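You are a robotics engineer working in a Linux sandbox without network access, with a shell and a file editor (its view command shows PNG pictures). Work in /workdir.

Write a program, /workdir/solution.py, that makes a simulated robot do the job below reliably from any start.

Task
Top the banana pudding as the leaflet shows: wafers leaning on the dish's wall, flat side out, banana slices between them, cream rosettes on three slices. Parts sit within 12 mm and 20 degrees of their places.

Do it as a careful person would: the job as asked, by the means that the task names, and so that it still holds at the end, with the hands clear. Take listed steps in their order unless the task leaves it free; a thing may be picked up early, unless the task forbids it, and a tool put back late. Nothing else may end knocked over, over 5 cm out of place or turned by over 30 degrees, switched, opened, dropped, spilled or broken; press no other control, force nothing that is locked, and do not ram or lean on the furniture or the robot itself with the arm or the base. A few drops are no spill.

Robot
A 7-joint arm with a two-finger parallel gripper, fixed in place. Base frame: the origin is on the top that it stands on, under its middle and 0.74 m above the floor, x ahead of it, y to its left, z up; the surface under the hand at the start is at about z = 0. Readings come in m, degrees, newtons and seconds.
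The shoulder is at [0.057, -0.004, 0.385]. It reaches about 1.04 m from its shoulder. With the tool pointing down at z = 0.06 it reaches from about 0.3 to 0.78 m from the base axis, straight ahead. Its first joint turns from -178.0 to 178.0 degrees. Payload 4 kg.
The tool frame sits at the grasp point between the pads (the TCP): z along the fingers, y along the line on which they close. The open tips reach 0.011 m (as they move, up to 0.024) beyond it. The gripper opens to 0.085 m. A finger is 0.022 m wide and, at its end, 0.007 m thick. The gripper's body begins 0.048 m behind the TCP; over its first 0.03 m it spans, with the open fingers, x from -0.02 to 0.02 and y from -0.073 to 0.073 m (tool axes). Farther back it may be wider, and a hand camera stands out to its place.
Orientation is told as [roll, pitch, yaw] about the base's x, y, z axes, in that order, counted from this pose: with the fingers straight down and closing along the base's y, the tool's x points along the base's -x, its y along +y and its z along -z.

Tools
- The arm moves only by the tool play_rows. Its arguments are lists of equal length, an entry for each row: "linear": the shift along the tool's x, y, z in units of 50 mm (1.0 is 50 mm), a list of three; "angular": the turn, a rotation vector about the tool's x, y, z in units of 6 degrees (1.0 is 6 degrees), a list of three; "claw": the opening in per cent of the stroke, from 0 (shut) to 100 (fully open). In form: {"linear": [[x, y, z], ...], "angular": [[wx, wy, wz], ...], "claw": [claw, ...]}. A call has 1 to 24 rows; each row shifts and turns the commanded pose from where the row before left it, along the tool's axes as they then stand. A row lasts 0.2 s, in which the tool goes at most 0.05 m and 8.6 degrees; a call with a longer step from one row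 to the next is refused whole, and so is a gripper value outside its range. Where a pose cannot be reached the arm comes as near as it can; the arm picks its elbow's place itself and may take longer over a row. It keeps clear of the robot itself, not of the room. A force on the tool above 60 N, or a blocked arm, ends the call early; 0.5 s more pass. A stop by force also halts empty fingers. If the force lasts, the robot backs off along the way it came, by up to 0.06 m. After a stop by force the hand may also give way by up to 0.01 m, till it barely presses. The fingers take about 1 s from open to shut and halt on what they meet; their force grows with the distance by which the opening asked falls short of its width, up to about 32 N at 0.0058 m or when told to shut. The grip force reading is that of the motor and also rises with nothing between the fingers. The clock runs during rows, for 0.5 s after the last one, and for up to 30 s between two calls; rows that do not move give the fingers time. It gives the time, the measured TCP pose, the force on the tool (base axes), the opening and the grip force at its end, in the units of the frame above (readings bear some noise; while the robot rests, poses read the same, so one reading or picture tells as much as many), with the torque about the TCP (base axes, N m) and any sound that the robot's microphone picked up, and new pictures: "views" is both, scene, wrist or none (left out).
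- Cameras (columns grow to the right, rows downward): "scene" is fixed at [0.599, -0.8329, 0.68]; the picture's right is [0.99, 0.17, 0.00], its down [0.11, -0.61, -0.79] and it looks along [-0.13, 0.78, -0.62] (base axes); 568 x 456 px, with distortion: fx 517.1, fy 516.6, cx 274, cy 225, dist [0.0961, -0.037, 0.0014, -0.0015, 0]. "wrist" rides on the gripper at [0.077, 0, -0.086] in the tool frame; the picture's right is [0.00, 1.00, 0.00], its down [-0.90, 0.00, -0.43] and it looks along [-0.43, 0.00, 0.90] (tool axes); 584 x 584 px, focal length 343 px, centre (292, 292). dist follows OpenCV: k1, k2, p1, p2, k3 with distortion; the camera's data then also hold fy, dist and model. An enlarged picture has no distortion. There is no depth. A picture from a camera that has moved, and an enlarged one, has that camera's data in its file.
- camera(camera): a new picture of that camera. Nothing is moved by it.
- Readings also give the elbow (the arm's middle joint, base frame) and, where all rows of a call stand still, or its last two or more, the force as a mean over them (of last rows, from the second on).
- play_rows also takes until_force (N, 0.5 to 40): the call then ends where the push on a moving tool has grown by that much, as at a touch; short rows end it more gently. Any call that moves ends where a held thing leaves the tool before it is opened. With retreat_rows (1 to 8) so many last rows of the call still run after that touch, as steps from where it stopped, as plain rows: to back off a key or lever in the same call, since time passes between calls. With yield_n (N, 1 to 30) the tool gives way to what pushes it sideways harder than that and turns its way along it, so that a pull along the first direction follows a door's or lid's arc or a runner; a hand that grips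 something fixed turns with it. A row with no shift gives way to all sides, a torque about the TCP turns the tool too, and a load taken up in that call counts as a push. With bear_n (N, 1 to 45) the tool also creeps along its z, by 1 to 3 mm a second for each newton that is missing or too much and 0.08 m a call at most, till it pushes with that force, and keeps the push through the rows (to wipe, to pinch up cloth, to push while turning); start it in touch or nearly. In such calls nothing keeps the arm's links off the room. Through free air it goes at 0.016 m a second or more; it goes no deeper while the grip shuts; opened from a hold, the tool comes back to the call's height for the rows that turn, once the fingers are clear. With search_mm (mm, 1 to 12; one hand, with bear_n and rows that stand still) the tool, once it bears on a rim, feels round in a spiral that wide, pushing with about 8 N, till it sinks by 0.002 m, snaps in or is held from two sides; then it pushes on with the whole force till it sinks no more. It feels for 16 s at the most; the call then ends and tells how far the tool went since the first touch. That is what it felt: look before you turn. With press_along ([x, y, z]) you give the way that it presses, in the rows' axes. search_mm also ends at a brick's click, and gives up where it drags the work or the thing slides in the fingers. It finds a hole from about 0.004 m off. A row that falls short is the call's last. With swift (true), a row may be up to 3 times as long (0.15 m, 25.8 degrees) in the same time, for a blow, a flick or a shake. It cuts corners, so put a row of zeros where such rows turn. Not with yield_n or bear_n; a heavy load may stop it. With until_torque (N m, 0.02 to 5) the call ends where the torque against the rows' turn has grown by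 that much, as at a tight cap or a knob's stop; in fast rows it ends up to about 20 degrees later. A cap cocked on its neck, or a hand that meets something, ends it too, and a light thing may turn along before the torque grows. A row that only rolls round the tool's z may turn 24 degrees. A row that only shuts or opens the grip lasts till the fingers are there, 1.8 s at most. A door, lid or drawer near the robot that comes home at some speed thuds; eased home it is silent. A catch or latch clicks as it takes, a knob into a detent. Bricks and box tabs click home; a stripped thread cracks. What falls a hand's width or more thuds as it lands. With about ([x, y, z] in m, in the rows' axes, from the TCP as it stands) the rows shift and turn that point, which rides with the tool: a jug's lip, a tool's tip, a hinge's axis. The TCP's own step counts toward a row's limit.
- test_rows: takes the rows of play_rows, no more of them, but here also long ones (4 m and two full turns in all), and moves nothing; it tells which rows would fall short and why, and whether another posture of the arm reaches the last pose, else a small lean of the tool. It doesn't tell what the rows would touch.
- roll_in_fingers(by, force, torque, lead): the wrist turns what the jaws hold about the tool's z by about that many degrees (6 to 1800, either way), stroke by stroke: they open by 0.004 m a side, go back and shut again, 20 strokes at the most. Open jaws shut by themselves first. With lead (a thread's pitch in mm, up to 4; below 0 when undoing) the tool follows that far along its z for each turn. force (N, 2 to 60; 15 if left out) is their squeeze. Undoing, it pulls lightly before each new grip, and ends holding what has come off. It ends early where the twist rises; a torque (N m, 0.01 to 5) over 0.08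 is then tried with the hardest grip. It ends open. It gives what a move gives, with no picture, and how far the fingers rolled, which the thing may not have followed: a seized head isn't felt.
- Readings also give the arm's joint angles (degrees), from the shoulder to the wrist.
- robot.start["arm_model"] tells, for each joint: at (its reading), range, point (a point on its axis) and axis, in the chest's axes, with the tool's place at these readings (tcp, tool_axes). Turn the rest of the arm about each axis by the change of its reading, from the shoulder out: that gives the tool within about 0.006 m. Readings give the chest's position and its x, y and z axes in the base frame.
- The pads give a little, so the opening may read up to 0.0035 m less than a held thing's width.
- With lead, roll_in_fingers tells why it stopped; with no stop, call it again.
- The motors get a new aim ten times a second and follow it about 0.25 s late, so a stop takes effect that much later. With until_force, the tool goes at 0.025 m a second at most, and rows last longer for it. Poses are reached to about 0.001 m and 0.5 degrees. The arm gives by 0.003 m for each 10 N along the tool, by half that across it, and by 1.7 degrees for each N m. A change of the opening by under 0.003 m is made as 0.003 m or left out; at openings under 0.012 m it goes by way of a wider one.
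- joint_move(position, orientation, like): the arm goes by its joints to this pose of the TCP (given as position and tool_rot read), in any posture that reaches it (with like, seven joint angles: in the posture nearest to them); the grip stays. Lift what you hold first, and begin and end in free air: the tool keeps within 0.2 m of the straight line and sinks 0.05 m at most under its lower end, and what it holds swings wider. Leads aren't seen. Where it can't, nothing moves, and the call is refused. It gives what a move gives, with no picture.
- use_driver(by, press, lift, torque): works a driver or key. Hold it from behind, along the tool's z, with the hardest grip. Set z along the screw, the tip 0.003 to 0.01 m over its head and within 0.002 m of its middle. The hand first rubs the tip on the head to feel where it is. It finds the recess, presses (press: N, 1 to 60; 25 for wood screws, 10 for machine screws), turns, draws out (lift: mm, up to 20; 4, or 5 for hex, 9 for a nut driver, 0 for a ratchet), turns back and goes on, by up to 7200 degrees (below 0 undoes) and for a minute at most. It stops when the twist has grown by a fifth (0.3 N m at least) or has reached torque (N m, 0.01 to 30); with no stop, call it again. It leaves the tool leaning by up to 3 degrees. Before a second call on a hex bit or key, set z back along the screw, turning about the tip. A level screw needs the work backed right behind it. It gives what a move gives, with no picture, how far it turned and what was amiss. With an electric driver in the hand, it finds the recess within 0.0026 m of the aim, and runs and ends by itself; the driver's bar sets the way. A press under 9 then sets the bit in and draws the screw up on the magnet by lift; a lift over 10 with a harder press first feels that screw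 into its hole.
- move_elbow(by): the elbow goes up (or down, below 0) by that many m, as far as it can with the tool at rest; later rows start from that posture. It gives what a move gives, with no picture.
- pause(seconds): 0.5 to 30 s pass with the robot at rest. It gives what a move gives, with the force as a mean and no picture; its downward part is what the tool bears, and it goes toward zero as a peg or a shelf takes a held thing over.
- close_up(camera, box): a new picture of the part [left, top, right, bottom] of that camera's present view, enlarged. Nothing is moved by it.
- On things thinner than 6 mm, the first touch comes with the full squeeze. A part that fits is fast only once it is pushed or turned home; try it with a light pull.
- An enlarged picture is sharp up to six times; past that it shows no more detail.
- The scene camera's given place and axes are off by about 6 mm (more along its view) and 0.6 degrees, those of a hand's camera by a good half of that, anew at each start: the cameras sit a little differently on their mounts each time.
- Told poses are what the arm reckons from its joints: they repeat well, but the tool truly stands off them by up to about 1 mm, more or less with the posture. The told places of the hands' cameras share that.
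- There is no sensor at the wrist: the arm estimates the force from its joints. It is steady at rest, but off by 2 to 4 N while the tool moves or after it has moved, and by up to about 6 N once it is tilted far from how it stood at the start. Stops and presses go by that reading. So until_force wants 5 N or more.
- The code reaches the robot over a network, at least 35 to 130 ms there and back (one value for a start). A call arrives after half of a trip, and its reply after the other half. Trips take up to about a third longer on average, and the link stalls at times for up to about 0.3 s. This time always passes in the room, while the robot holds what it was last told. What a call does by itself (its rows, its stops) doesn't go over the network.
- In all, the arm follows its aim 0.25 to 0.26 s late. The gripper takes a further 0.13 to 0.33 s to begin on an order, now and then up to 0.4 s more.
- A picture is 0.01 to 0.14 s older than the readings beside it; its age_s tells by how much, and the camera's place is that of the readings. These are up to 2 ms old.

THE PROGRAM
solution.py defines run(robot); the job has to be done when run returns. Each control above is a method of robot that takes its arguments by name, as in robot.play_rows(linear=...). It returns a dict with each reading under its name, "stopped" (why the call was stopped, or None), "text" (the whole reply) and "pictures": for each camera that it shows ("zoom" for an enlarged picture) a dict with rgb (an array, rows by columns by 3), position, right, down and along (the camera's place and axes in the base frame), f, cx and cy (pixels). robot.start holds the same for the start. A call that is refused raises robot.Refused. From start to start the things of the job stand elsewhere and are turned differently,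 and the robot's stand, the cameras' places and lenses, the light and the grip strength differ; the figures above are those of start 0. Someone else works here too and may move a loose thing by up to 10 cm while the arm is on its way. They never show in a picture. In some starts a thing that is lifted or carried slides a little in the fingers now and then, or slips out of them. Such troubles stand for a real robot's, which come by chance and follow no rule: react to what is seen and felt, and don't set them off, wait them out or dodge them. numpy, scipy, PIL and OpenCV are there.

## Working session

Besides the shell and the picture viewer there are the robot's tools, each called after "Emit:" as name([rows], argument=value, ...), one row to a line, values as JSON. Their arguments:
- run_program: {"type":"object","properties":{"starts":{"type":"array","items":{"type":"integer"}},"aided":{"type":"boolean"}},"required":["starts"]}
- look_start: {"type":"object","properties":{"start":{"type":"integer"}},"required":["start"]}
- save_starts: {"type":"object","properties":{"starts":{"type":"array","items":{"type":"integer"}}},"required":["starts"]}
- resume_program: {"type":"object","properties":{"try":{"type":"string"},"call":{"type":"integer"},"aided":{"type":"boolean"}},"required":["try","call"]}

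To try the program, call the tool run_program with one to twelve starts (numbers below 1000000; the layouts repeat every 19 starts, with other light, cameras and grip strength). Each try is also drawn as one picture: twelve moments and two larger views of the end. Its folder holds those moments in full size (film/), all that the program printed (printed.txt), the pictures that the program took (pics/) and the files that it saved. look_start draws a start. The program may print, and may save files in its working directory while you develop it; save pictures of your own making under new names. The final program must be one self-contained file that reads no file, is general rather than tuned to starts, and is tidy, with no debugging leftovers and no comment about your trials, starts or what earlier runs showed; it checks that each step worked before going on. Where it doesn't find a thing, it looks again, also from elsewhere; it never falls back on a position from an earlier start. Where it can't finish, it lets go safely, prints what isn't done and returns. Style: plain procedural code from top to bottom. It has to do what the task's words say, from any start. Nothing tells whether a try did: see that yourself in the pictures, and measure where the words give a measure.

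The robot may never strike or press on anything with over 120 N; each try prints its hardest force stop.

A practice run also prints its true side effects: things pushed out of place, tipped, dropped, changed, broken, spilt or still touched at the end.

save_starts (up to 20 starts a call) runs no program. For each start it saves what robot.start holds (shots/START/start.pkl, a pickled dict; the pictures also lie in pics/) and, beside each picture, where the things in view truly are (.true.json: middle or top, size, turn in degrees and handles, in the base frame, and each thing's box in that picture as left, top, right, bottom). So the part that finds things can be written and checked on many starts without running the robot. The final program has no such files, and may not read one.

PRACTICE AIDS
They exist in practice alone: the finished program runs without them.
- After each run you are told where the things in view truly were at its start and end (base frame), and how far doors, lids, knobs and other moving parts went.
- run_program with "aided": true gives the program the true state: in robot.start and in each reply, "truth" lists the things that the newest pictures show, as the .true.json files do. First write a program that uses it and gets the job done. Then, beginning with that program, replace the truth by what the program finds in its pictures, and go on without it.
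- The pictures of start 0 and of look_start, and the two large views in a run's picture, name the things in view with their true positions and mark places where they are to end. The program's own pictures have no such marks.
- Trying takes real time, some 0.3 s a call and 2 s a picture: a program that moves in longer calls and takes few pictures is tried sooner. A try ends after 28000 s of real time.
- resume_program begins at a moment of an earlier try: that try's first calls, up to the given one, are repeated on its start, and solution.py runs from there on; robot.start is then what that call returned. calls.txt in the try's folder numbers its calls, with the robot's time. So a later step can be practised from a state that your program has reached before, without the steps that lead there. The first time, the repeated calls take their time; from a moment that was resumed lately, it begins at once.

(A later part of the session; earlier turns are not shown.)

View /workdir/tmp/m1.png

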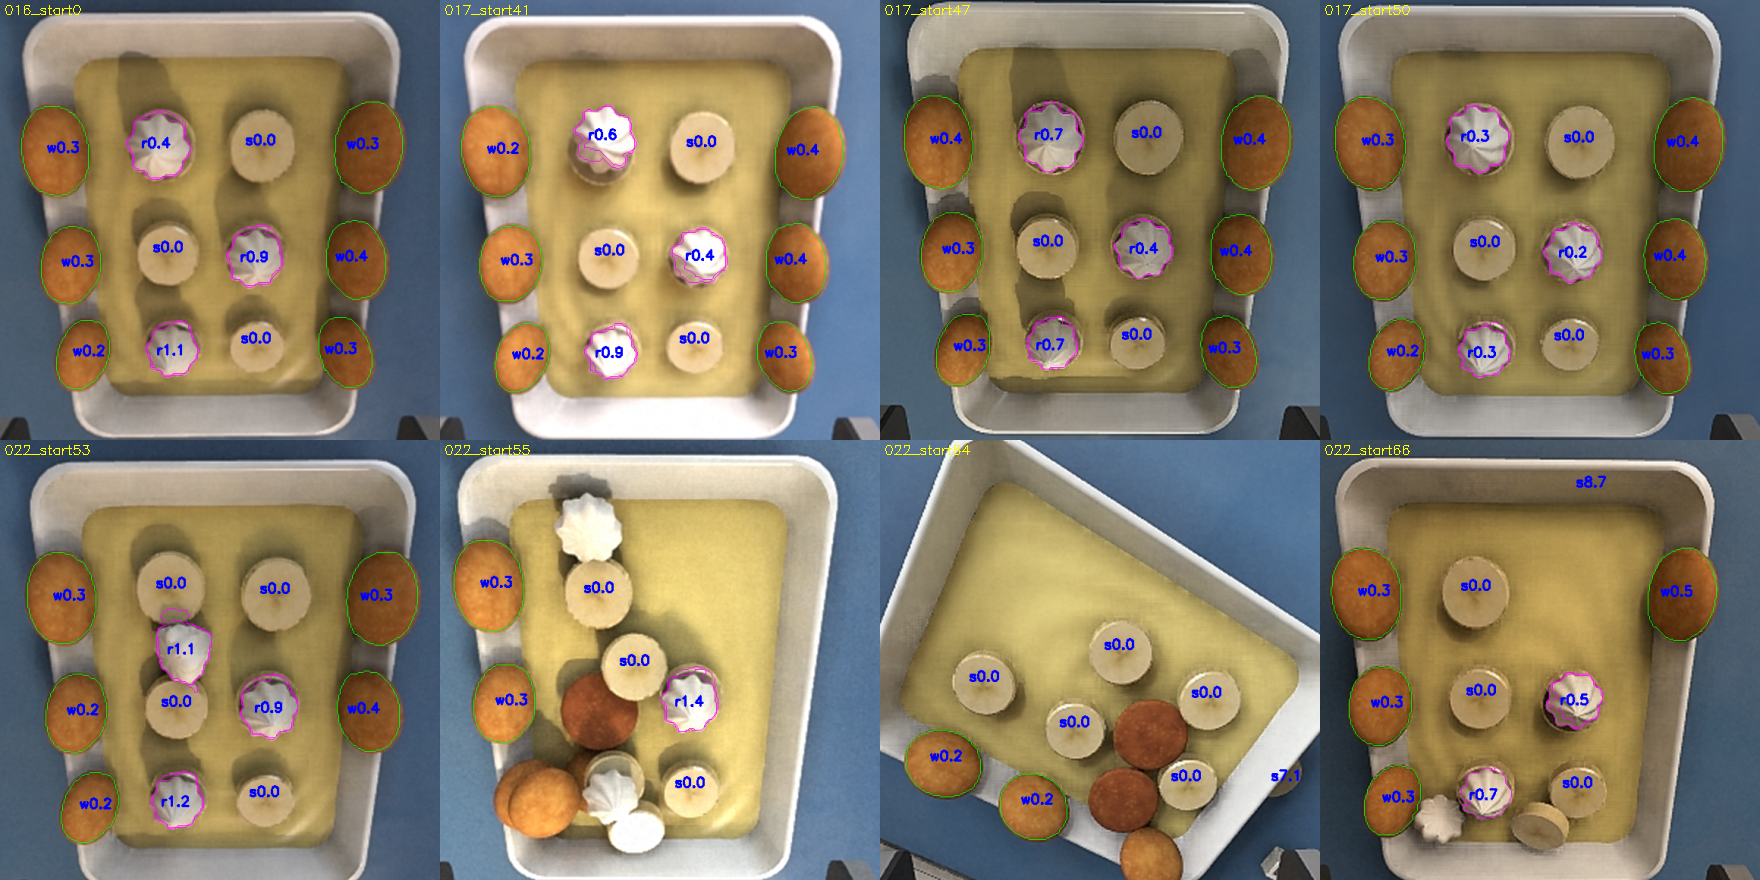

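```bash
cd /workdir && wc -l src/*.py && cat src/a_base.py src/b_motion.py && cat build.sh
```

```text
  155 src/a_base.py
   92 src/b_motion.py
  289 src/c_vision.py
   92 src/d_plan.py
  313 src/e_steps.py
  941 total
"""Top a banana pudding as its leaflet shows.

Over and over: look at the dish, take the first place of the leaflet that is still empty, find a
part for it, grip it gently, and set it down there. Lengths are in m and angles in degrees.
The dish's frame has u along the dish, v across it and away from the robot, and z as the base frame.
"""

import cv2
import numpy as np
from scipy.optimize import least_squares
from scipy.spatial.transform import Rotation

X, Y, UP = np.eye(3)

# The things of the job.
TABLE_Z, BOARD_Z, PUDDING_Z, RIM_Z = 0.0, 0.016, 0.046, 0.065
WALL_FOOT_V, WALL_LEAN = 0.0616, 27.0
LEAFLET_FOOT_V, LEAFLET_LEAN = 0.17, 36.0
PUDDING_COLOUR = {"warm": 0.58, "red": 0.12}
PROFILES_MM = {  # radius and height of each part's outline, from its flat side up
    "wafer": [(17.8, 0), (18.6, 2), (17.8, 4.7), (15, 7.2), (10, 9), (5, 9.8), (0, 10)],
    "slice": [(14.4, 0), (14.9, 1), (15.1, 9.5), (14, 11)],
    "rosette": [(11, 0), (13, 4), (12.6, 9), (7, 17), (0, 24)],
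}
WIDEST_BELOW_CENTRE = {"wafer": 0.003, "slice": 0.0, "rosette": 0.0055}
SAME_PART = 0.014

# The leaflet's places in its order: kind, u, and side of the dish.
PLACES = (
    [("wafer", u, side) for side in (1, -1) for u in (0.05, 0.0, -0.05)]
    + [("slice", u, side) for u in (-0.05, 0.0, 0.05) for side in (1, -1)]
    + [("rosette", -0.05, 1), ("rosette", 0.0, -1), ("rosette", 0.05, 1)]
)
ROW_V = 0.022
CLOSE_ENOUGH, STRAIGHT_ENOUGH = 0.009, 15.0
MOST_TRIES, MOST_TRIES_AT_ONE_SPOT = 8, 4

# Where to look for parts, as u and v: the board's two ends first.
SEARCH_SPOTS = [(-0.25, 0), (0.25, 0), (0, -0.13), (0, 0.08), (-0.25, -0.16), (0.25, -0.16), (-0.4, 0), (0.4, 0)]

# The arm and the hand.
SHOULDER, REACH, OWN_STAND = np.array([0.057, -0.004, 0.385]), (0.285, 0.705), 0.24
WRIST_TO_TCP, TCP_TO_TIP, PAD_HALF_WIDTH, FULL_OPENING = 0.3095, 0.024, 0.011, 0.085
CAMERA = np.array([0.077, 0, -0.086])
TOOL_AT_ZERO = np.diag([-1.0, 1.0, -1.0])
TRAVEL_Z, INSPECTION_Z, OVERVIEW_Z, HOVER = 0.145, 0.21, 0.36, 0.04
TILTS = range(-30, 61, 10)
# Boxes round the hand, as two corners in tool axes. A finger's y counts from the face of its pad.
FINGER_BOXES = np.array([[(-11, 0, 18), (11, 7.5, 24)], [(-11, 0, -14), (11, 15, 18)],
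                         [(-20, 0, -48), (20, 30, -14)]]) / 1000
HAND_BOXES = np.array([[(-20, -73, -78), (20, 73, -48)], [(-45, -73, -250), (45, 73, -78)],
                       [(45, -25, -130), (110, 25, -70)]]) / 1000

# For each way to grip: the opening to come in with, the first opening to ask for (under a
# millimetre less than a fragile part's width), and the grip force in N that shows a hold.
GRIPS = {
    ("wafer", "faces"): (0.020, 0.00855, 1.5),
    ("wafer", "rim"): (0.047, 0.0362, 0.9),
    ("slice", "rim"): (0.041, 0.02905, 0.5),
    ("rosette", "rim"): (0.037, 0.0220, 2.0),
}
NO_TOUCH, LET_GO = 0.2, 0.0073


# ---------------------------------------------------------------- geometry

def turn(axis, degrees):
    return Rotation.from_rotvec(np.radians(degrees) * np.asarray(axis, float)).as_matrix()


def unit(vector):
    return vector / np.linalg.norm(vector)


def wrap(degrees):
    return (degrees + 180) % 360 - 180


def angle_between(a, b):
    return np.degrees(np.arccos(np.clip(unit(a) @ unit(b), -1, 1)))


def heading_of(vector):
    return np.degrees(np.arctan2(vector[1], vector[0]))


def turn_onto(a, b):
    """The smallest rotation that takes direction a to direction b."""
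    return Rotation.align_vectors([b], [a])[0].as_matrix()


def hand_axes(heading, tilt=0.0):
    """Tool axes with the camera's side toward the heading and the fingers tilted that way."""
    return turn(UP, heading) @ turn(Y, -tilt) @ np.diag([1.0, -1.0, -1.0])


def pose(reading):
    """Place and axes of the tool."""
    axes = Rotation.from_euler("xyz", reading["tool_rot"], degrees=True).as_matrix() @ TOOL_AT_ZERO
    return np.array(reading["position"], float), axes


def from_dish(dish, local):
    return np.asarray(local, float) @ turn(UP, dish[2]).T + [dish[0], dish[1], 0.0]


def to_dish(dish, points):
    return (np.asarray(points, float) - [dish[0], dish[1], 0.0]) @ turn(UP, dish[2])


def rounded_outline(half_u, half_v, radius, z):
    """Points and outward normals round a level rectangle with round corners."""
    points, normals = [], []
    for quarter in range(4):
        a, b = (half_u, half_v) if quarter % 2 == 0 else (half_v, half_u)
        side = [(np.array([a, t, z]), X) for t in np.linspace(radius - b, b - radius, 30)]
        corner = [([a - radius, b - radius, z] + radius * turn(UP, t) @ X, turn(UP, t) @ X) for t in range(11, 80, 17)]
        for point, normal in side + corner:
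            points.append(turn(UP, 90 * quarter) @ point)
            normals.append(turn(UP, 90 * quarter) @ normal)
    return np.array(points), np.array(normals)


def lathe(profile_mm):
    """Points on a round part, about its middle and with its axis along z."""
    around = np.radians(np.arange(0, 360, 10))
    points = np.array([[r * np.cos(a), r * np.sin(a), z] for r, z in profile_mm for a in around]) / 1000
    return points - UP * points[:, 2].max() / 2


RIM, RIM_NORMALS = rounded_outline(0.1, 0.075, 0.0182, RIM_Z)
DISH = np.concatenate([rounded_outline(0.1 - inset, 0.075 - inset, 0.0182 - inset / 2, z)[0] for inset, z in
                       [(0, RIM_Z), (0.004, RIM_Z), (0.0087, 0.0555), (0.0134, PUDDING_Z), (0.014, 0.035)]])
SLOT = rounded_outline(0.008, 0.023, 0.002, 0.029)[0][::3]
SHAPES = {kind: lathe(profile) for kind, profile in PROFILES_MM.items()}
COMPASS = np.array([(turn(UP, a) @ X)[:2] for a in range(0, 360, 15)])


def body(kind, centre, axis):
    """Points on a part that stands at this centre with this axis."""
    across = unit(np.cross(axis, X if abs(axis[0]) < 0.7 else Y))
    return centre + SHAPES[kind] @ np.array([across, np.cross(axis, across), axis])


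def place_pose(dish, place):
    """Centre and axis of a part in its place; a wafer's axis points out of its dome."""
    kind, u, side = place
    if kind != "wafer":
        return from_dish(dish, [u, side * ROW_V, PUDDING_Z + (0.0055 if kind == "slice" else 0.023)]), UP
    up_the_wall = turn(X, -side * WALL_LEAN) @ UP
    inward = turn(X, -side * WALL_LEAN) @ Y * -side
    centre = [u, side * WALL_FOOT_V, PUDDING_Z] + 0.0185 * up_the_wall + 0.005 * inward
    return from_dish(dish, centre), turn(UP, dish[2]) @ inward


# ---------------------------------------------------------------- moving

def play(job, linear, angular, **options):
    claw = [100 * job["opening"] / FULL_OPENING] * len(linear)
    job["reading"] = job["robot"].play_rows(linear=linear, angular=angular, claw=claw, **options)
    return job["reading"]


def jaws(job, opening):
    job["opening"] = opening
    return play(job, [[0, 0, 0]], [[0, 0, 0]])


def grip_force(job):
    return np.mean([jaws(job, job["opening"])["grasp_force"] for _ in range(4)])


def is_at(job, position, axes, within):
    here, now = pose(job["reading"])
    return np.linalg.norm(position - here) < within and Rotation.from_matrix(now.T @ axes).magnitude() < 0.005 + 8 * within


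def move(job, position, axes, step=0.04, within=0.003, **options):
    """Go straight to a pose. False if the hand meets something or doesn't get there."""
    for _ in range(5):
        here, now = pose(job["reading"])
        shift, twist = position - here, Rotation.from_matrix(now.T @ axes).as_rotvec()
        rows = int(max(np.linalg.norm(shift) / step, np.degrees(np.linalg.norm(twist)) / 8)) + 1
        linear = [(shift @ now @ Rotation.from_rotvec(twist * row / rows).as_matrix() / rows / 0.05).tolist()
                  for row in range(min(rows, 23))]
        angular = [(np.degrees(twist) / rows / 6).tolist()] * len(linear)
        stopped = play(job, linear + [[0, 0, 0]], angular + [[0, 0, 0]], **options)["stopped"]
        if is_at(job, position, axes, within):
            return True
        # A part that only slides in the fingers also stops the call, so the hold is checked by sight.
        if stopped and "left the tool" not in stopped:
            return False
    return is_at(job, position, axes, within + 0.002)


def creep(job, position, axes, within):
    """Go the last bit of the way, slowly and ready to stop at a touch."""
    return move(job, position, axes, step=0.005, within=within, until_force=8)


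def raised(position):
    return np.array([position[0], position[1], max(position[2], TRAVEL_Z)])


def rise(job):
    here, axes = pose(job["reading"])
    return here[2] > TRAVEL_Z - 0.004 or move(job, raised(here), axes, step=0.02)


def wrist_turn(position, axes):
    """About how far the last joint stands from the middle of its range at this pose."""
    return wrap(heading_of(axes[:, 1]) + 90 - heading_of(position - SHOULDER))


def reachable(position, axes):
    spans = [np.linalg.norm(p - WRIST_TO_TCP * axes[:, 2] - SHOULDER) for p in (position, raised(position))]
    bent_back = -axes[:2, 2] @ unit((position - SHOULDER)[:2])
    return (REACH[0] < min(spans) and max(spans) < REACH[1] and np.linalg.norm(position[:2]) > OWN_STAND
            and bent_back < 0.65 and abs(wrist_turn(position, axes)) < 150)


def travel(job, position, axes, within=0.003):
    """Go to a pose by way of the travel height, turning the wrist the way round that it can turn."""
    if not rise(job):
        return False
    if abs(wrist_turn(position, axes) - wrist_turn(*pose(job["reading"]))) > 140:
        middle = from_dish(job["dish"], [0, 0, TRAVEL_Z])
        move(job, middle, hand_axes(heading_of(middle - SHOULDER)))
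    if position[2] < TRAVEL_Z and not move(job, raised(position), axes):
        return False
    return move(job, position, axes, within=within)


def go_overhead(job, x, y, heading):
    """Go high over a spot with the elbow up and the wrist near the middle of its range."""
    here, axes = pose(job["reading"])
    move(job, np.array([here[0], here[1], OVERVIEW_Z]), axes)
    position, axes = np.array([x, y, OVERVIEW_Z]), hand_axes(heading)
    try:
        job["reading"] = job["robot"].joint_move(
            position=position.tolist(),
            orientation=Rotation.from_matrix(axes @ TOOL_AT_ZERO).as_euler("xyz", degrees=True).tolist(),
            like=[heading_of(position - SHOULDER), 30, 0, 80, 0, 70, wrist_turn(position, axes)])
    except job["robot"].Refused:
        move(job, position, axes)


#!/bin/bash
cd /workdir; cat src/a_base.py src/b_motion.py src/c_vision.py src/d_plan.py src/e_steps.py > solution.py
for f in "$@"; do cat dev/$f.py >> solution.py; done
python3 -c "import ast;ast.parse(open('solution.py').read())"; wc -l solution.py
```

```bash
cd /workdir && cat src/c_vision.py
```

```text
# ---------------------------------------------------------------- pictures

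def make_view(picture, cast=(0.0, 0.0)):
    """A picture with its camera, and its colours as ratios that light and shade leave alone."""
    rgb = np.asarray(picture["rgb"], np.float32)
    f, cx, cy = picture["f"], picture["cx"], picture["cy"]
    if picture.get("dist") is not None:
        lens = np.array([[f, 0, cx], [0, picture.get("fy", f), cy], [0, 0, 1]], float)
        plain = np.array([[f, 0, cx], [0, f, cy], [0, 0, 1]], float)
        rgb = cv2.undistort(rgb, lens, np.array(picture["dist"], float), None, plain)
    level = np.log(cv2.GaussianBlur(rgb, (0, 0), 0.8) + 4)
    return {
        "rgb": rgb,
        "warm": level[..., 0] - level[..., 2] - np.float32(cast[0]),
        "red": level[..., 0] - level[..., 1] - np.float32(cast[1]),
        "light": np.exp(level.mean(axis=2)),
        "place": np.array(picture["position"], float),
        "axes": np.array([picture["right"], picture["down"], picture["along"]], float).T,
        "f": float(f),
        "centre": np.array([cx, cy], float),
    }


def remount(view, mount):
    """The view with its camera shifted and turned by the error of its mount."""
    return dict(view, place=view["place"] + view["axes"] @ mount[:3],
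                axes=view["axes"] @ Rotation.from_rotvec(mount[3:]).as_matrix())


def with_hand(view, reading):
    """The view with the pixels at which the finger tips and the palm begin to hide things."""
    here, axes = pose(reading)
    half = reading["gripper_width"] / 2 - 0.001
    corners = [[PAD_HALF_WIDTH, -half, TCP_TO_TIP], [PAD_HALF_WIDTH, half, TCP_TO_TIP], [0.025, 0, -0.045]]
    return dict(view, hand=project(view, here + corners @ axes.T))


def look(job):
    picture = job["robot"].camera(camera="wrist")["pictures"]["wrist"]
    return with_hand(remount(make_view(picture, job["cast"]), job["mount"]), job["reading"])


def project(view, points):
    local = (points - view["place"]) @ view["axes"]
    return view["f"] * local[..., :2] / np.maximum(local[..., 2:], 1e-3) + view["centre"]


def on_plane(view, pixels, z):
    flat = (np.asarray(pixels, float) - view["centre"]) / view["f"]
    rays = flat @ view["axes"][:, :2].T + view["axes"][:, 2]
    return view["place"] + rays * (z - view["place"][2]) / np.minimum(rays[..., 2:], -1e-3)


def pixel_size(view, point):
    return (point - view["place"]) @ view["axes"][:, 2] / view["f"]


def in_sight(view, pixels):
    column, row = pixels[..., 0], pixels[..., 1]
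    left, right, palm = view["hand"]
    hidden = (row > palm[1]) | ((row > left[1] - 3) & ((column < left[0]) | (column > right[0])))
    return ~hidden & (column > 2) & (column < view["warm"].shape[1] - 3) & (row > 2)


def sample(image, pixels):
    grid = pixels.astype(np.float32).reshape(len(pixels), -1, 2)
    values = cv2.remap(image, grid[..., 0], grid[..., 1], cv2.INTER_LINEAR, borderMode=cv2.BORDER_REPLICATE)
    return values.reshape(pixels.shape[:-1] + image.shape[2:])


def blobs(mask, least_area):
    mask = cv2.morphologyEx(mask.astype(np.uint8), cv2.MORPH_OPEN, np.ones((3, 3), np.uint8))
    outlines, family = cv2.findContours(mask, cv2.RETR_CCOMP, cv2.CHAIN_APPROX_NONE)
    return [outline[:, 0] for i, outline in enumerate(outlines)
            if family[0, i, 3] < 0 and cv2.contourArea(outline) >= least_area]


def filled(view, outline):
    return cv2.fillPoly(np.zeros(view["warm"].shape, np.uint8), [outline], 1) > 0


# ---------------------------------------------------------------- seeing the dish

def spot_dish(view):
    """Rough x, y and heading of the dish: a yellow oblong of its size with blue board round it."""
    yellow = (view["warm"] > 0.33) & (view["red"] < 0.3 * view["warm"]) & (view["light"] > 50)
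    around = rounded_outline(0.125, 0.1, 0.03, 0.04)[0]
    best, best_score = None, 0.4
    for outline in blobs(yellow, 500):
        flat_mm = 1000 * on_plane(view, outline, PUDDING_Z)[:, :2]
        (x, y), (length, width), heading = cv2.minAreaRect(flat_mm.astype(np.float32))
        if length < width:
            length, width, heading = width, length, heading + 90
        if turn(UP, heading)[:2, 1] @ [x, y] < 0:
            heading += 180
        dish = np.array([x / 1000, y / 1000, wrap(heading)])
        blue = np.mean(sample(view["warm"], project(view, from_dish(dish, around))) < -0.15)
        score = blue - max(0, abs(length - 168) - 20) / 60 - max(0, abs(width - 117) - 20) / 60
        if score > best_score:
            best, best_score = dish, score
    return best


def rim_edges(view, dish, reach):
    """Where white turns to blue within reach pixels of the rim: which points, where, and which way."""
    pixels = project(view, from_dish(dish, RIM))
    along = project(view, from_dish(dish, RIM + 0.001 * np.cross(UP, RIM_NORMALS))) - pixels
    outward = np.c_[-along[:, 1], along[:, 0]] / np.linalg.norm(along, axis=1, keepdims=True)
    steps = np.arange(-reach - 3, reach + 3.1, 0.5)
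    grid = pixels[:, None] + outward[:, None] * steps[:, None]
    level, warm = sample(view["rgb"][..., 0], grid), sample(view["warm"], grid)
    drop = level[:, 4:-8] - level[:, 8:-4]
    rim_like = (warm[:, 12:] < -0.15) & (warm[:, :-12] > -0.15) & (warm[:, :-12] < 0.6) & (level[:, :-12] > 70)
    rows, peak = np.arange(len(RIM)), np.argmax(drop * rim_like, axis=1).clip(2, drop.shape[1] - 3)
    near = peak[:, None] + np.arange(-2, 3)
    weight = np.maximum(drop[rows[:, None], near] - 0.5 * drop[rows, peak][:, None], 1e-6)
    found = pixels + outward * ((steps[near + 6] * weight).sum(axis=1) / weight.sum(axis=1))[:, None]
    good = rim_like[rows, peak] & (drop[rows, peak] > 15) & in_sight(view, found)
    return good, found[good], outward[good]


def rim_misfit(values, views, edges):
    """Pixels between the seen rim and the dish at values[:3], with a mount error of values[3:] if given."""
    rim = from_dish(values[:3], RIM)
    views = [remount(view, values[3:]) for view in views] if len(values) > 3 else views
    return np.concatenate([((project(view, rim[good]) - found) * outward).sum(axis=1)
                           for view, (good, found, outward) in zip(views, edges)])


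def fit_rim(views, values, reaches):
    """Refine the dish's pose (and the camera's mount) on the rim; None if the rim isn't there."""
    scale = np.array([0.001, 0.001, 0.3, 0.001, 0.001, 0.001, 0.003, 0.003, 0.003])[:len(values)]
    for reach in reaches:
        edges = [rim_edges(remount(view, values[3:]) if len(values) > 3 else view, values[:3], reach) for view in views]
        if min(good.sum() for good, _, _ in edges) < 25:
            return None
        values = least_squares(rim_misfit, values, args=(views, edges), loss="soft_l1",
                               f_scale=reach / 10, x_scale=scale).x
    for view, edge in zip(views, edges):
        on_rim = RIM_NORMALS[edge[0]][np.abs(rim_misfit(values, [view], [edge])) < reaches[-1] / 2]
        if len(on_rim) < 0.6 * edge[0].sum() or (np.abs(on_rim[:, :2]).sum(axis=0) < 8).any():
            return None
    return values


# ---------------------------------------------------------------- seeing the parts

def part_masks(view, kind):
    warm, red, light = view["warm"], view["red"], view["light"]
    if kind == "wafer":
        return [(warm > 0.7) & (red > 0.28)]
    if kind == "slice":
        return [(warm > level) & (light > 25) for level in (0.1, 0.35)]
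    on_board = [(warm > level) & (light > 35) for level in (-0.15, -0.03)]
    in_dish = [(warm < level) & (light > 35) for level in (0.3, 0.4)]
    return on_board + in_dish


def colour_kind(view, where):
    warm, red = np.median(view["warm"][where]), np.median(view["red"][where])
    return "wafer" if red > 0.3 else "slice" if warm > 0.28 else "rosette" if warm > -0.15 else None


def floor_under(job, view, pixel):
    """Height of what a part seen at this pixel rests on."""
    u, v, _ = to_dish(job["dish"], on_plane(view, pixel, RIM_Z))
    if abs(u) < 0.098 and abs(v) < 0.078:
        return PUDDING_Z
    around = on_plane(view, pixel, BOARD_Z) + 0.034 * np.c_[COMPASS, np.zeros(len(COMPASS))]
    return BOARD_Z if np.mean(sample(view["warm"], project(view, around)) < -0.1) > 0.3 else TABLE_Z


def part_outlines(job, view, kind):
    """Outlines of a part's colour and size in front of the leaflet, each with its floor, spot and colour."""
    found = []
    for mask in part_masks(view, kind):
        for outline in blobs(mask, 120):
            if not in_sight(view, outline).all():
                continue
            floor = floor_under(job, view, outline.mean(axis=0))
            spot = on_plane(view, outline.mean(axis=0), floor + 0.012)
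            width = 2 * cv2.minEnclosingCircle(outline)[1] * pixel_size(view, spot)
            u, v, _ = to_dish(job["bench"], spot)
            if not (0.7 < width / (2 * SHAPES[kind][:, 0].max()) < 1.6 and abs(u) < 0.5 and -0.3 < v < LEAFLET_FOOT_V):
                continue
            inside = filled(view, outline)
            colour = colour_kind(view, inside)
            if colour is None or (colour == "wafer") != (kind == "wafer"):
                continue
            if kind == "wafer" and floor != PUDDING_Z:
                # The dark gap of a slot glows in the wafer's colour.
                lit = inside & (view["light"] > 0.5 * np.median(view["light"][inside]))
                outline = np.concatenate(blobs(lit, 10) or [outline])
            found.append((outline, floor, spot, colour))
    return found


def outline_misfit(view, outline, points):
    """By how many mm the picture of these points reaches beyond the outline, all round."""
    beyond = (project(view, points) @ COMPASS.T).max(axis=0) - (outline @ COMPASS.T).max(axis=0) - 0.3
    return 1000 * beyond * pixel_size(view, points.mean(axis=0))


def fit_outline(sightings, kind, pose_of, guess):
    """Fit pose_of(values), a centre and an axis, to (view, outline) pairs."""
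    def misfit(values):
        points = body(kind, *pose_of(values))
        return np.concatenate([outline_misfit(view, outline, points) for view, outline in sightings])

    fit = least_squares(misfit, guess, loss="soft_l1", f_scale=0.5, diff_step=None, max_nfev=25, xtol=1e-3)
    centre, axis = pose_of(fit.x)
    return {"kind": kind, "centre": centre, "axis": axis, "misfit": np.sqrt(np.mean(fit.fun ** 2))}


def fit_resting(view, outline, kind, spot, floor, heading, tilt, free):
    """Fit a part that rests on the floor; free is how many of x, y, heading and tilt may change."""
    def pose_of(values):
        x, y, turned, tilted = np.r_[values, np.zeros(4 - free)]
        axis = turn(UP, heading + 3 * turned) @ turn(Y, tilt + 3 * tilted) @ UP
        height = -body(kind, 0.0, axis)[:, 2].min()
        return np.array([spot[0] + x / 1000, spot[1] + y / 1000, floor + height]), axis

    return dict(fit_outline([(view, outline)], kind, pose_of, np.zeros(free)), floor=floor)


def fit_as_usual(job, view, outline, kind, spot, floor):
    """Fit a part as it usually stands: flat, upright, in a slot or against a long wall."""
    if kind != "wafer":
        on_slice = kind == "rosette" and floor == PUDDING_Z
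        return fit_resting(view, outline, kind, spot, floor + 0.011 * on_slice, 0, 0, 2)
    if floor == PUDDING_Z:
        inward = job["dish"][2] - 90 * np.sign(to_dish(job["dish"], spot)[1])
        return fit_resting(view, outline, kind, spot, floor, inward, 90 - WALL_LEAN, 4)
    flat = on_plane(view, outline, spot[2])
    across = heading_of(np.linalg.svd(flat[:, :2] - flat[:, :2].mean(axis=0), full_matrices=False)[2][1])
    # A slot holds its wafer square to the board, which is known better than the outline shows it.
    askew = wrap(4 * (across - job["bench"][2])) / 4
    across, free = (across - askew, 2) if abs(askew) < 15 else (across, 3)
    fits = [fit_resting(view, outline, kind, spot, floor, across + flip, 90, free) for flip in (0, 180)]
    return min(fits, key=lambda part: part["misfit"])


def slice_faces(view, middle, axes, half_mm):
    """Centres of round edges of a slice's size on the plane through middle along axes[:, :2]."""
    i, j = np.meshgrid(np.arange(-half_mm[0], half_mm[0] + 1), np.arange(-half_mm[1], half_mm[1] + 1))
    plane = middle + np.dstack([i, j]) @ axes[:, :2].T / 1000
    level = cv2.GaussianBlur(np.log(sample(view["rgb"][..., 2], project(view, plane)) + 8), (0, 0), 0.7)
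    slope = (cv2.Sobel(level, -1, 1, 0) + 1j * cv2.Sobel(level, -1, 0, 1)) / 8
    edge = (slope / (np.abs(slope) + 0.015)) ** 2
    offset = np.arange(-17, 18) + 1j * np.arange(-17, 18)[:, None]
    band = np.exp(-0.5 * ((np.abs(offset) - 14.6) / 0.7) ** 2)
    ring = band / band.sum() * np.exp(2j * np.angle(offset))
    score = cv2.filter2D(edge.real.copy(), -1, ring.real.copy()) + cv2.filter2D(edge.imag.copy(), -1, ring.imag.copy())
    peaks = (score > 0.52) & (score == cv2.dilate(score, np.ones((25, 25), np.uint8)))
    faces = []
    for row, column in zip(*np.nonzero(peaks[17:-17, 17:-17])):
        window = np.s_[row + 16:row + 19, column + 16:column + 19]
        weight = score[window] - score[window].min()
        faces.append((plane[window] * weight[..., None]).sum(axis=(0, 1)) / weight.sum())
    return faces


def find_parts(job, view):
    """All parts in the view. One that doesn't stand as usual is marked as fallen, with a rough centre."""
    parts = []
    axes = turn(UP, job["dish"][2])
    for face in slice_faces(view, from_dish(job["dish"], [0, 0, PUDDING_Z + 0.0105]), axes, (95, 70)):
        column, row = np.maximum(project(view, face).astype(int), 10)
        if in_sight(view, np.array([column, row])):
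            if colour_kind(view, np.s_[row - 10:row + 11, column - 10:column + 11]) == "slice":
                parts.append({"kind": "slice", "centre": face - 0.005 * UP, "axis": UP, "floor": PUDDING_Z, "misfit": 0.0})
    for kind in SHAPES:
        for outline, floor, spot, colour in part_outlines(job, view, kind):
            part = fit_as_usual(job, view, outline, kind, spot, floor)
            # Glare can make a slice as pale as a rosette; then the shape has to tell.
            if colour == kind or (kind == "slice" and part["misfit"] < 0.7):
                parts.append(dict(part, centre=spot) if part["misfit"] > 3 else part)
    return distinct([dict(part, fallen=part["misfit"] > 1.3) for part in sorted(parts, key=lambda part: part["misfit"])])


def distinct(parts):
    """The first of each group of sightings that are one and the same part."""
    kept = []
    for part in parts:
        if all(np.linalg.norm(part["centre"] - other["centre"]) > SAME_PART for other in kept):
            kept.append(part)
    return kept
```

```bash
cd /workdir && cat src/d_plan.py src/e_steps.py
```

```text
# ---------------------------------------------------------------- choosing how to hold a part

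def obstacles(job, but):
    """Points on the dish, the leaflet, the wafers' slots and all parts but one."""
    u, up = np.meshgrid(np.arange(-0.26, 0.27, 0.02), np.arange(0, 0.34, 0.02))
    leaflet = np.outer(u, X) + np.outer(up, turn(X, -LEAFLET_LEAN) @ UP) + LEAFLET_FOOT_V * Y
    points = [from_dish(job["dish"], DISH), from_dish(job["bench"], leaflet)]
    points += [from_dish(slot, SLOT) for slot in job["slots"]]
    points += [body(part["kind"], part["centre"], part["axis"])[::2] for part in job["parts"] if part is not but]
    return np.concatenate(points)


def clearance(position, axes, opening, points):
    """The least gap between these points and the hand as it comes down to a pose."""
    local = np.concatenate([(points - position - height * UP) @ axes for height in (0, 0.015, 0.03)])
    local[:, 1] = np.abs(local[:, 1])
    boxes = np.concatenate([FINGER_BOXES + opening / 2 * Y, HAND_BOXES])
    return min(np.maximum(low - local, local - high).max(axis=1).min() for low, high in boxes)


def best_first(job, poses, opening, points):
    """The poses that the hand can take. Roomy ones with an upright hand that needs little turning come first."""
    heading, scored = heading_of(pose(job["reading"])[1][:, 1]), []
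    for position, axes in poses:
        if axes[2, 2] > -0.45 or axes[2, 0] < -0.51 or abs(axes[2, 1]) > 0.55 or not reachable(position, axes):
            continue
        gap = clearance(position, axes, opening, points[np.linalg.norm(points - position, axis=1) < 0.25])
        if gap > 0.0005:
            effort = angle_between(axes[:, 2], -UP) + 0.1 * abs(wrap(heading_of(axes[:, 1]) - heading))
            scored.append((effort + 6000 * max(0, 0.005 - gap), position, axes))
    return [(position, axes) for _, position, axes in sorted(scored, key=lambda entry: entry[0])]


def grip_of(part):
    return part["kind"], "faces" if part["kind"] == "wafer" and abs(part["axis"][2]) < 0.7 else "rim"


def grip_poses(job, part):
    """Poses of the hand that take a standing wafer by the top of its faces, and all else by the rim."""
    centre, axis, poses = part["centre"], part["axis"], []
    if grip_of(part)[1] == "faces":
        down = unit(axis * axis[2] - UP)
        for across in (axis, -axis):
            for tilt in TILTS:
                axes = np.c_[np.cross(across, down), across, down] @ turn(Y, tilt)
                poses.append((centre - 0.0305 * axes[:, 2] - 0.0004 * axis, axes))
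        return poses
    widest = centre - WIDEST_BELOW_CENTRE[part["kind"]] * axis
    level = abs(axis[2]) > 0.95
    for heading in job["dish"][2] + np.arange(0, 360, 15) if level else heading_of(axis) + np.array([0, 180]):
        for tilt in TILTS:
            # The pads' lowest corner goes just over the floor, and just past the part's widest line.
            axes, lower = hand_axes(heading, tilt), 1 if tilt < 0 else -1
            past = min(PAD_HALF_WIDTH * np.cos(np.radians(tilt)), 0.002 / max(np.tan(np.radians(abs(tilt))), 0.01))
            corner = widest + lower * past * turn(UP, heading) @ X
            corner[2] = max(part["floor"] + 0.0013, widest[2] - 0.009)
            poses.append((corner - axes @ [lower * PAD_HALF_WIDTH, 0, TCP_TO_TIP], axes))
    return poses


def release_poses(part, grip, centre, axis):
    """Poses of the hand that bring a part, taken at the pose grip, to this centre and axis."""
    if part["kind"] == "slice" and part["axis"] @ axis < 0:
        axis = -axis
    changes = [turn(axis, spin) @ turn_onto(part["axis"], axis) for spin in range(0, 360, 5)]
    return [(centre + change @ (grip[0] - part["centre"]), change @ grip[1]) for change in changes]


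def aim_for(job, place):
    """Centre and axis at which a part is let go: just clear of what is to bear it."""
    centre, axis = place_pose(job["dish"], place)
    if place[0] == "wafer":
        return centre + 0.0015 * unit(UP - axis * axis[2]) + 0.0011 * axis, axis
    if place[0] == "rosette":
        centre[:2] = job["filled"]["slice", place[1], place[2]]["centre"][:2]
    return centre + 0.0025 * UP, axis


def plan_release(job, part, grip, place):
    poses = release_poses(part, grip, *aim_for(job, place))
    choices = best_first(job, poses, GRIPS[grip_of(part)][1] + LET_GO, obstacles(job, part))
    return choices[0] if choices else None


def plan_grip(job, part, place):
    """The best pose at which to take the part so that it can be set into its place, or None."""
    for grip in best_first(job, grip_poses(job, part), GRIPS[grip_of(part)][0], obstacles(job, part)):
        if plan_release(job, part, grip, place):
            return grip
    return None


# ---------------------------------------------------------------- finding the dish and the parts

def search_for_dish(job):
    """Rough poses of the dish: from the fixed camera, then from over the table with the hand's."""
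    picture = job["robot"].camera(camera="scene")["pictures"]["scene"]
    yield spot_dish(make_view(picture))
    for bearing in (0, 35, -35, 70, -70):
        go_overhead(job, *(0.5 * turn(UP, bearing) @ X)[:2], bearing)
        yield spot_dish(look(job))


def look_at_dish(job, turned=0, u=0.0, z=INSPECTION_Z):
    travel(job, from_dish(job["dish"], [u, 0, z]), hand_axes(job["dish"][2] + turned))
    return look(job)


def set_dish(job, dish):
    """Note where the dish stands; the parts in it have moved with it."""
    for part in job["parts"]:
        if part["floor"] >= PUDDING_Z:
            part["centre"] = from_dish(dish, to_dish(job["dish"], part["centre"]))
            part["axis"] = turn(UP, dish[2] - job["dish"][2]) @ part["axis"]
    job["dish"] = dish


def find_dish(job):
    for rough in search_for_dish(job):
        if rough is None:
            continue
        set_dish(job, rough)
        go_overhead(job, *rough)
        closer = spot_dish(look(job))
        set_dish(job, rough if closer is None else closer)
        dish = fit_rim([look_at_dish(job)], job["dish"], (24, 14))
        if dish is not None:
            set_dish(job, dish)
            return
    raise RuntimeError("the dish is not to be seen")


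def follow_dish(job, view):
    """Check the dish's pose in a view. False if it has been moved so far that it had to be found anew."""
    dish = fit_rim([view], job["dish"], (12, 6, 3))
    if dish is None:
        find_dish(job)
    else:
        set_dish(job, dish)
    return dish is not None


def calibrate(job):
    """Find the dish, and from four views of it the hand camera's mount and colour cast."""
    for _ in range(3):
        find_dish(job)
        views = [look_at_dish(job, turned) for turned in (80, -80)]
        views += [look_at_dish(job, 0, u, TRAVEL_Z) for u in (-0.12, 0.02)]
        values = fit_rim(views, np.r_[job["dish"], np.zeros(6)], (16, 8, 4, 3))
        if values is not None:
            job["dish"] = job["bench"] = values[:3]
            job["mount"] = values[3:]
            pudding = project(views[0], from_dish(job["dish"], rounded_outline(0.06, 0.04, 0.01, PUDDING_Z)[0]))
            job["cast"] = [np.median(sample(views[0][name], pudding)) - usual for name, usual in PUDDING_COLOUR.items()]
            return
    raise RuntimeError("the views of the dish don't agree")


def note_parts(job, view):
    """Update the list of parts from a view, and return those that it shows."""
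    seen = find_parts(job, view)
    hidden = [part for part in job["parts"]
              if not in_sight(view, project(view, body(part["kind"], part["centre"], part["axis"]))).all()]
    job["parts"] = distinct(seen + hidden)
    for part in seen:
        if grip_of(part)[1] == "faces" and part["floor"] == BOARD_Z and not part["fallen"]:
            others = [slot for slot in job["slots"] if np.linalg.norm(slot[:2] - part["centre"][:2]) > 0.02]
            job["slots"] = others + [np.r_[part["centre"][:2], heading_of(part["axis"])]]
    return seen


def sits_in(job, part, place):
    centre, axis = place_pose(job["dish"], place)
    return (part["kind"] == place[0] and not part["fallen"] and np.linalg.norm(part["centre"] - centre) < CLOSE_ENOUGH
            and angle_between(part["axis"], axis) < STRAIGHT_ENOUGH)


def inspect_dish(job, expected):
    """See which places are filled, from more sides if one of the expected ones seems empty."""
    before, filled, seen = job["filled"], {}, []
    jaws(job, FULL_OPENING)
    for turned in (0, 60, -60):
        view = look_at_dish(job, turned)
        if not follow_dish(job, view):
            view = look_at_dish(job, turned)
        seen += note_parts(job, view)
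        filled = {place: part for part in seen[::-1] for place in PLACES if sits_in(job, part, place)}
        for _, u, side in [place for place in filled if place[0] == "rosette"]:
            if ("slice", u, side) in before:
                filled.setdefault(("slice", u, side), before["slice", u, side])
        if all(place in filled for place in expected):
            break
    job["filled"] = filled
    job["parts"] = distinct(job["parts"] + list(filled.values()))


def look_at_spot(job, spot, distance, turned=0):
    """Look down on a spot so that it shows clear of the fingers; None if the arm can't."""
    for tilt in (10, 20, 0, 30, -10, 40, -20):
        axes = hand_axes(job["dish"][2] + turned, tilt)
        position = spot - axes @ (CAMERA + distance * turn(Y, -10) @ UP)
        if position[2] > TRAVEL_Z - 0.03 and reachable(position, axes) and travel(job, position, axes):
            return look(job)
    return None


def loose(job, parts, kind):
    return [part for part in parts if part["kind"] == kind and not any(
        other["kind"] == kind and np.linalg.norm(part["centre"] - other["centre"]) < SAME_PART
        for other in job["filled"].values())]


def candidates(job, place):
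    """Parts for a place: strays in the dish first, then those on the board and round it, nearest first."""
    kind, target = place[0], to_dish(job["dish"], place_pose(job["dish"], place)[0])
    yield from [part for part in loose(job, job["parts"], kind) if part["floor"] >= PUDDING_Z and not part["fallen"]]
    known = [part["centre"] for part in loose(job, job["parts"], kind) if not part["fallen"]]
    spots = [from_dish(job["bench"], [u, v, BOARD_Z]) for u, v in SEARCH_SPOTS]
    if known and np.linalg.norm(spots[1] - known[0]) < np.linalg.norm(spots[0] - known[0]):
        spots[:2] = spots[1::-1]
    for spot in spots:
        view = look_at_spot(job, spot, 0.3)
        seen = [part for part in loose(job, note_parts(job, view), kind) if not part["fallen"]] if view else []
        yield from sorted(seen, key=lambda part: np.abs(to_dish(job["dish"], part["centre"]) - target) @ [0.3, 1, 0])


def choose_part(job, place):
    for part in candidates(job, place):
        tried = sum(np.linalg.norm(part["centre"] - centre) < SAME_PART for centre in job["tried"])
        if tried < MOST_TRIES_AT_ONE_SPOT and plan_grip(job, part, place):
            return part
    return None


# ---------------------------------------------------------------- handling a part

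def along_pads(axes):
    """The way up in which the fingers slide past a part without pushing it."""
    return unit(UP - axes[:, 1] * axes[2, 1])


def see_again(job, part):
    """The part as a new picture shows it, or None if it isn't there."""
    same = [other for other in note_parts(job, look(job)) if other["kind"] == part["kind"] and not other["fallen"]
            and np.linalg.norm(other["centre"] - part["centre"]) < SAME_PART]
    return same[0] if same else None


def close_in(job, part, place):
    """Hover over the part until a close look confirms the grip. Returns the part and that grip, or None."""
    for looks in range(4):
        grip = plan_grip(job, part, place)
        if grip is None:
            return None
        hover = grip[0] + HOVER * along_pads(grip[1])
        if looks and is_at(job, hover, grip[1], 0.008):
            return (part, grip) if move(job, hover, grip[1], within=0.001) else None
        rise(job)
        jaws(job, GRIPS[grip_of(part)][0])
        part = see_again(job, part) if travel(job, hover, grip[1]) else None
        if part is None:
            return None
    return None


def shows_between_fingers(job, view, part):
    column, row = project(view, part["centre"]).astype(int)
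    return colour_kind(view, np.s_[row - 12:row + 13, column - 4:column + 5]) == part["kind"]


def squeeze(job, part):
    """Close on the part, a hair further at each try, until the grip force shows a gentle hold."""
    _, ask, needed = GRIPS[grip_of(part)]
    touched = False
    for tries in range(14):
        jaws(job, ask)
        force = grip_force(job)
        if force > needed * (1 if tries < 5 else 0.7):
            return True
        # The jaws follow small changes badly, so each try begins from a wider opening.
        jaws(job, ask + 0.006 + 0.0003 * (tries % 4))
        touched = touched or force > NO_TOUCH
        if not touched and tries == 1 and not shows_between_fingers(job, look(job), part):
            return False
        ask -= 0.00005 if touched or tries < 3 else 0.00015
    return False


def let_go(job, part):
    """Open the fingers a little and draw them up off the part."""
    jaws(job, GRIPS[grip_of(part)][1] + LET_GO)
    job["held"] = None
    here, axes = pose(job["reading"])
    move(job, here + HOVER * along_pads(axes), axes, step=0.015)
    rise(job)


def slide_in_fingers(job, view, part, grip):
    """How far the held part has slid, from its front edge against the board; None if it is gone."""
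    here, axes = pose(job["reading"])
    change = axes @ grip[1].T
    centre, axis = here + change @ (part["centre"] - grip[0]), change @ part["axis"]
    slides = np.arange(0, 0.02, 0.0005)
    fronts = [project(view, body(part["kind"], centre + slide * axes[:, 2], axis))[:, 1].min() for slide in slides]
    left, right = view["hand"][:2, 0].astype(int)
    strip = (view["warm"][:, left:right] > -0.05) & (view["light"][:, left:right] > 25)
    start = int(fronts[0]) + 25
    if strip[start - 5:start + 15].mean() < 0.3:
        return None
    front = start - np.argmax(strip[start::-1].sum(axis=1) < 2)
    return slides[np.argmin(np.abs(np.array(fronts) - front))]


def check_on_the_way(job, part, grip):
    """Stop at the dish's end, where one picture shows its rim and the held part. Returns the slide, or None."""
    for _ in range(3):
        position, axes = from_dish(job["dish"], [-0.12, 0, TRAVEL_Z]), hand_axes(job["dish"][2])
        if not travel(job, position, axes):
            break
        dish, view = job["dish"], look(job)
        if follow_dish(job, view) and np.linalg.norm(job["dish"][:2] - dish[:2]) < 0.01:
            slide = slide_in_fingers(job, view, part, grip)
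            return 0.0 if slide is None and grip_force(job) > 2 * NO_TOUCH else slide
    raise RuntimeError("the dish can't be approached")


def set_down(job, part, release):
    """Lower the held part to a pose of the hand and let go, unless it meets something well before."""
    position, axes = release
    if not travel(job, position + 0.025 * UP, axes, within=0.0015):
        return False
    creep(job, position, axes, 0.001)
    if not is_at(job, position, axes, 0.006):
        return False
    let_go(job, part)
    return True


def put_back(job):
    part, grip = job["held"]
    if not set_down(job, part, (grip[0] + 0.001 * UP, grip[1])):
        let_go(job, part)


def bring(job, part, place):
    """Take a part to its place, or as far as that goes well."""
    closed_in = close_in(job, part, place)
    if closed_in is None:
        return
    part, grip = closed_in
    if not (creep(job, *grip, 0.0005) and squeeze(job, part)):
        let_go(job, part)
        return
    job["held"] = part, grip
    job["parts"] = [other for other in job["parts"] if other is not part]
    slide = check_on_the_way(job, part, grip)
    if slide is None:
        job["held"] = None
        return
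    slid = dict(part, centre=part["centre"] + max(0, slide - 0.002) * grip[1][:, 2])
    release = plan_release(job, slid, grip, place)
    if release is None or not set_down(job, part, release):
        put_back(job)


# ---------------------------------------------------------------- the job

def top_pudding(job):
    calibrate(job)
    tries = dict.fromkeys(PLACES, 0)
    inspect_dish(job, [])
    while True:
        open_places = [place for place in PLACES if place not in job["filled"] and tries[place] < MOST_TRIES
                       and (place[0] != "rosette" or ("slice", *place[1:]) in job["filled"])]
        if not open_places:
            return
        place = open_places[0]
        part = choose_part(job, place)
        tries[place] += 1 if part else MOST_TRIES // 2
        if part:
            job["tried"].append(part["centre"])
            bring(job, part, place)
        rise(job)
        inspect_dish(job, [place, *job["filled"]])


def run(robot):
    job = {
        "robot": robot, "reading": robot.start, "opening": FULL_OPENING, "held": None,
        "mount": np.zeros(6), "cast": (0.0, 0.0),  # errors of the hand's camera
        "dish": None, "bench": None,  # x, y and heading of the dish: now, and as it first stood on the board
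        "parts": [], "slots": [], "filled": {}, "tried": [],
    }
    try:
        top_pudding(job)
    except (RuntimeError, robot.Refused) as trouble:
        print("Stopped:", trouble)
        if job["held"]:
            put_back(job)
        rise(job)
    for kind, u, side in PLACES:
        if (kind, u, side) not in job["filled"]:
            print(f"Not done: the {kind} at {1000 * u:+.0f} mm in the {'far' if side > 0 else 'near'} row.")
    if len(job["filled"]) == len(PLACES):
        print("The pudding is topped.")
```

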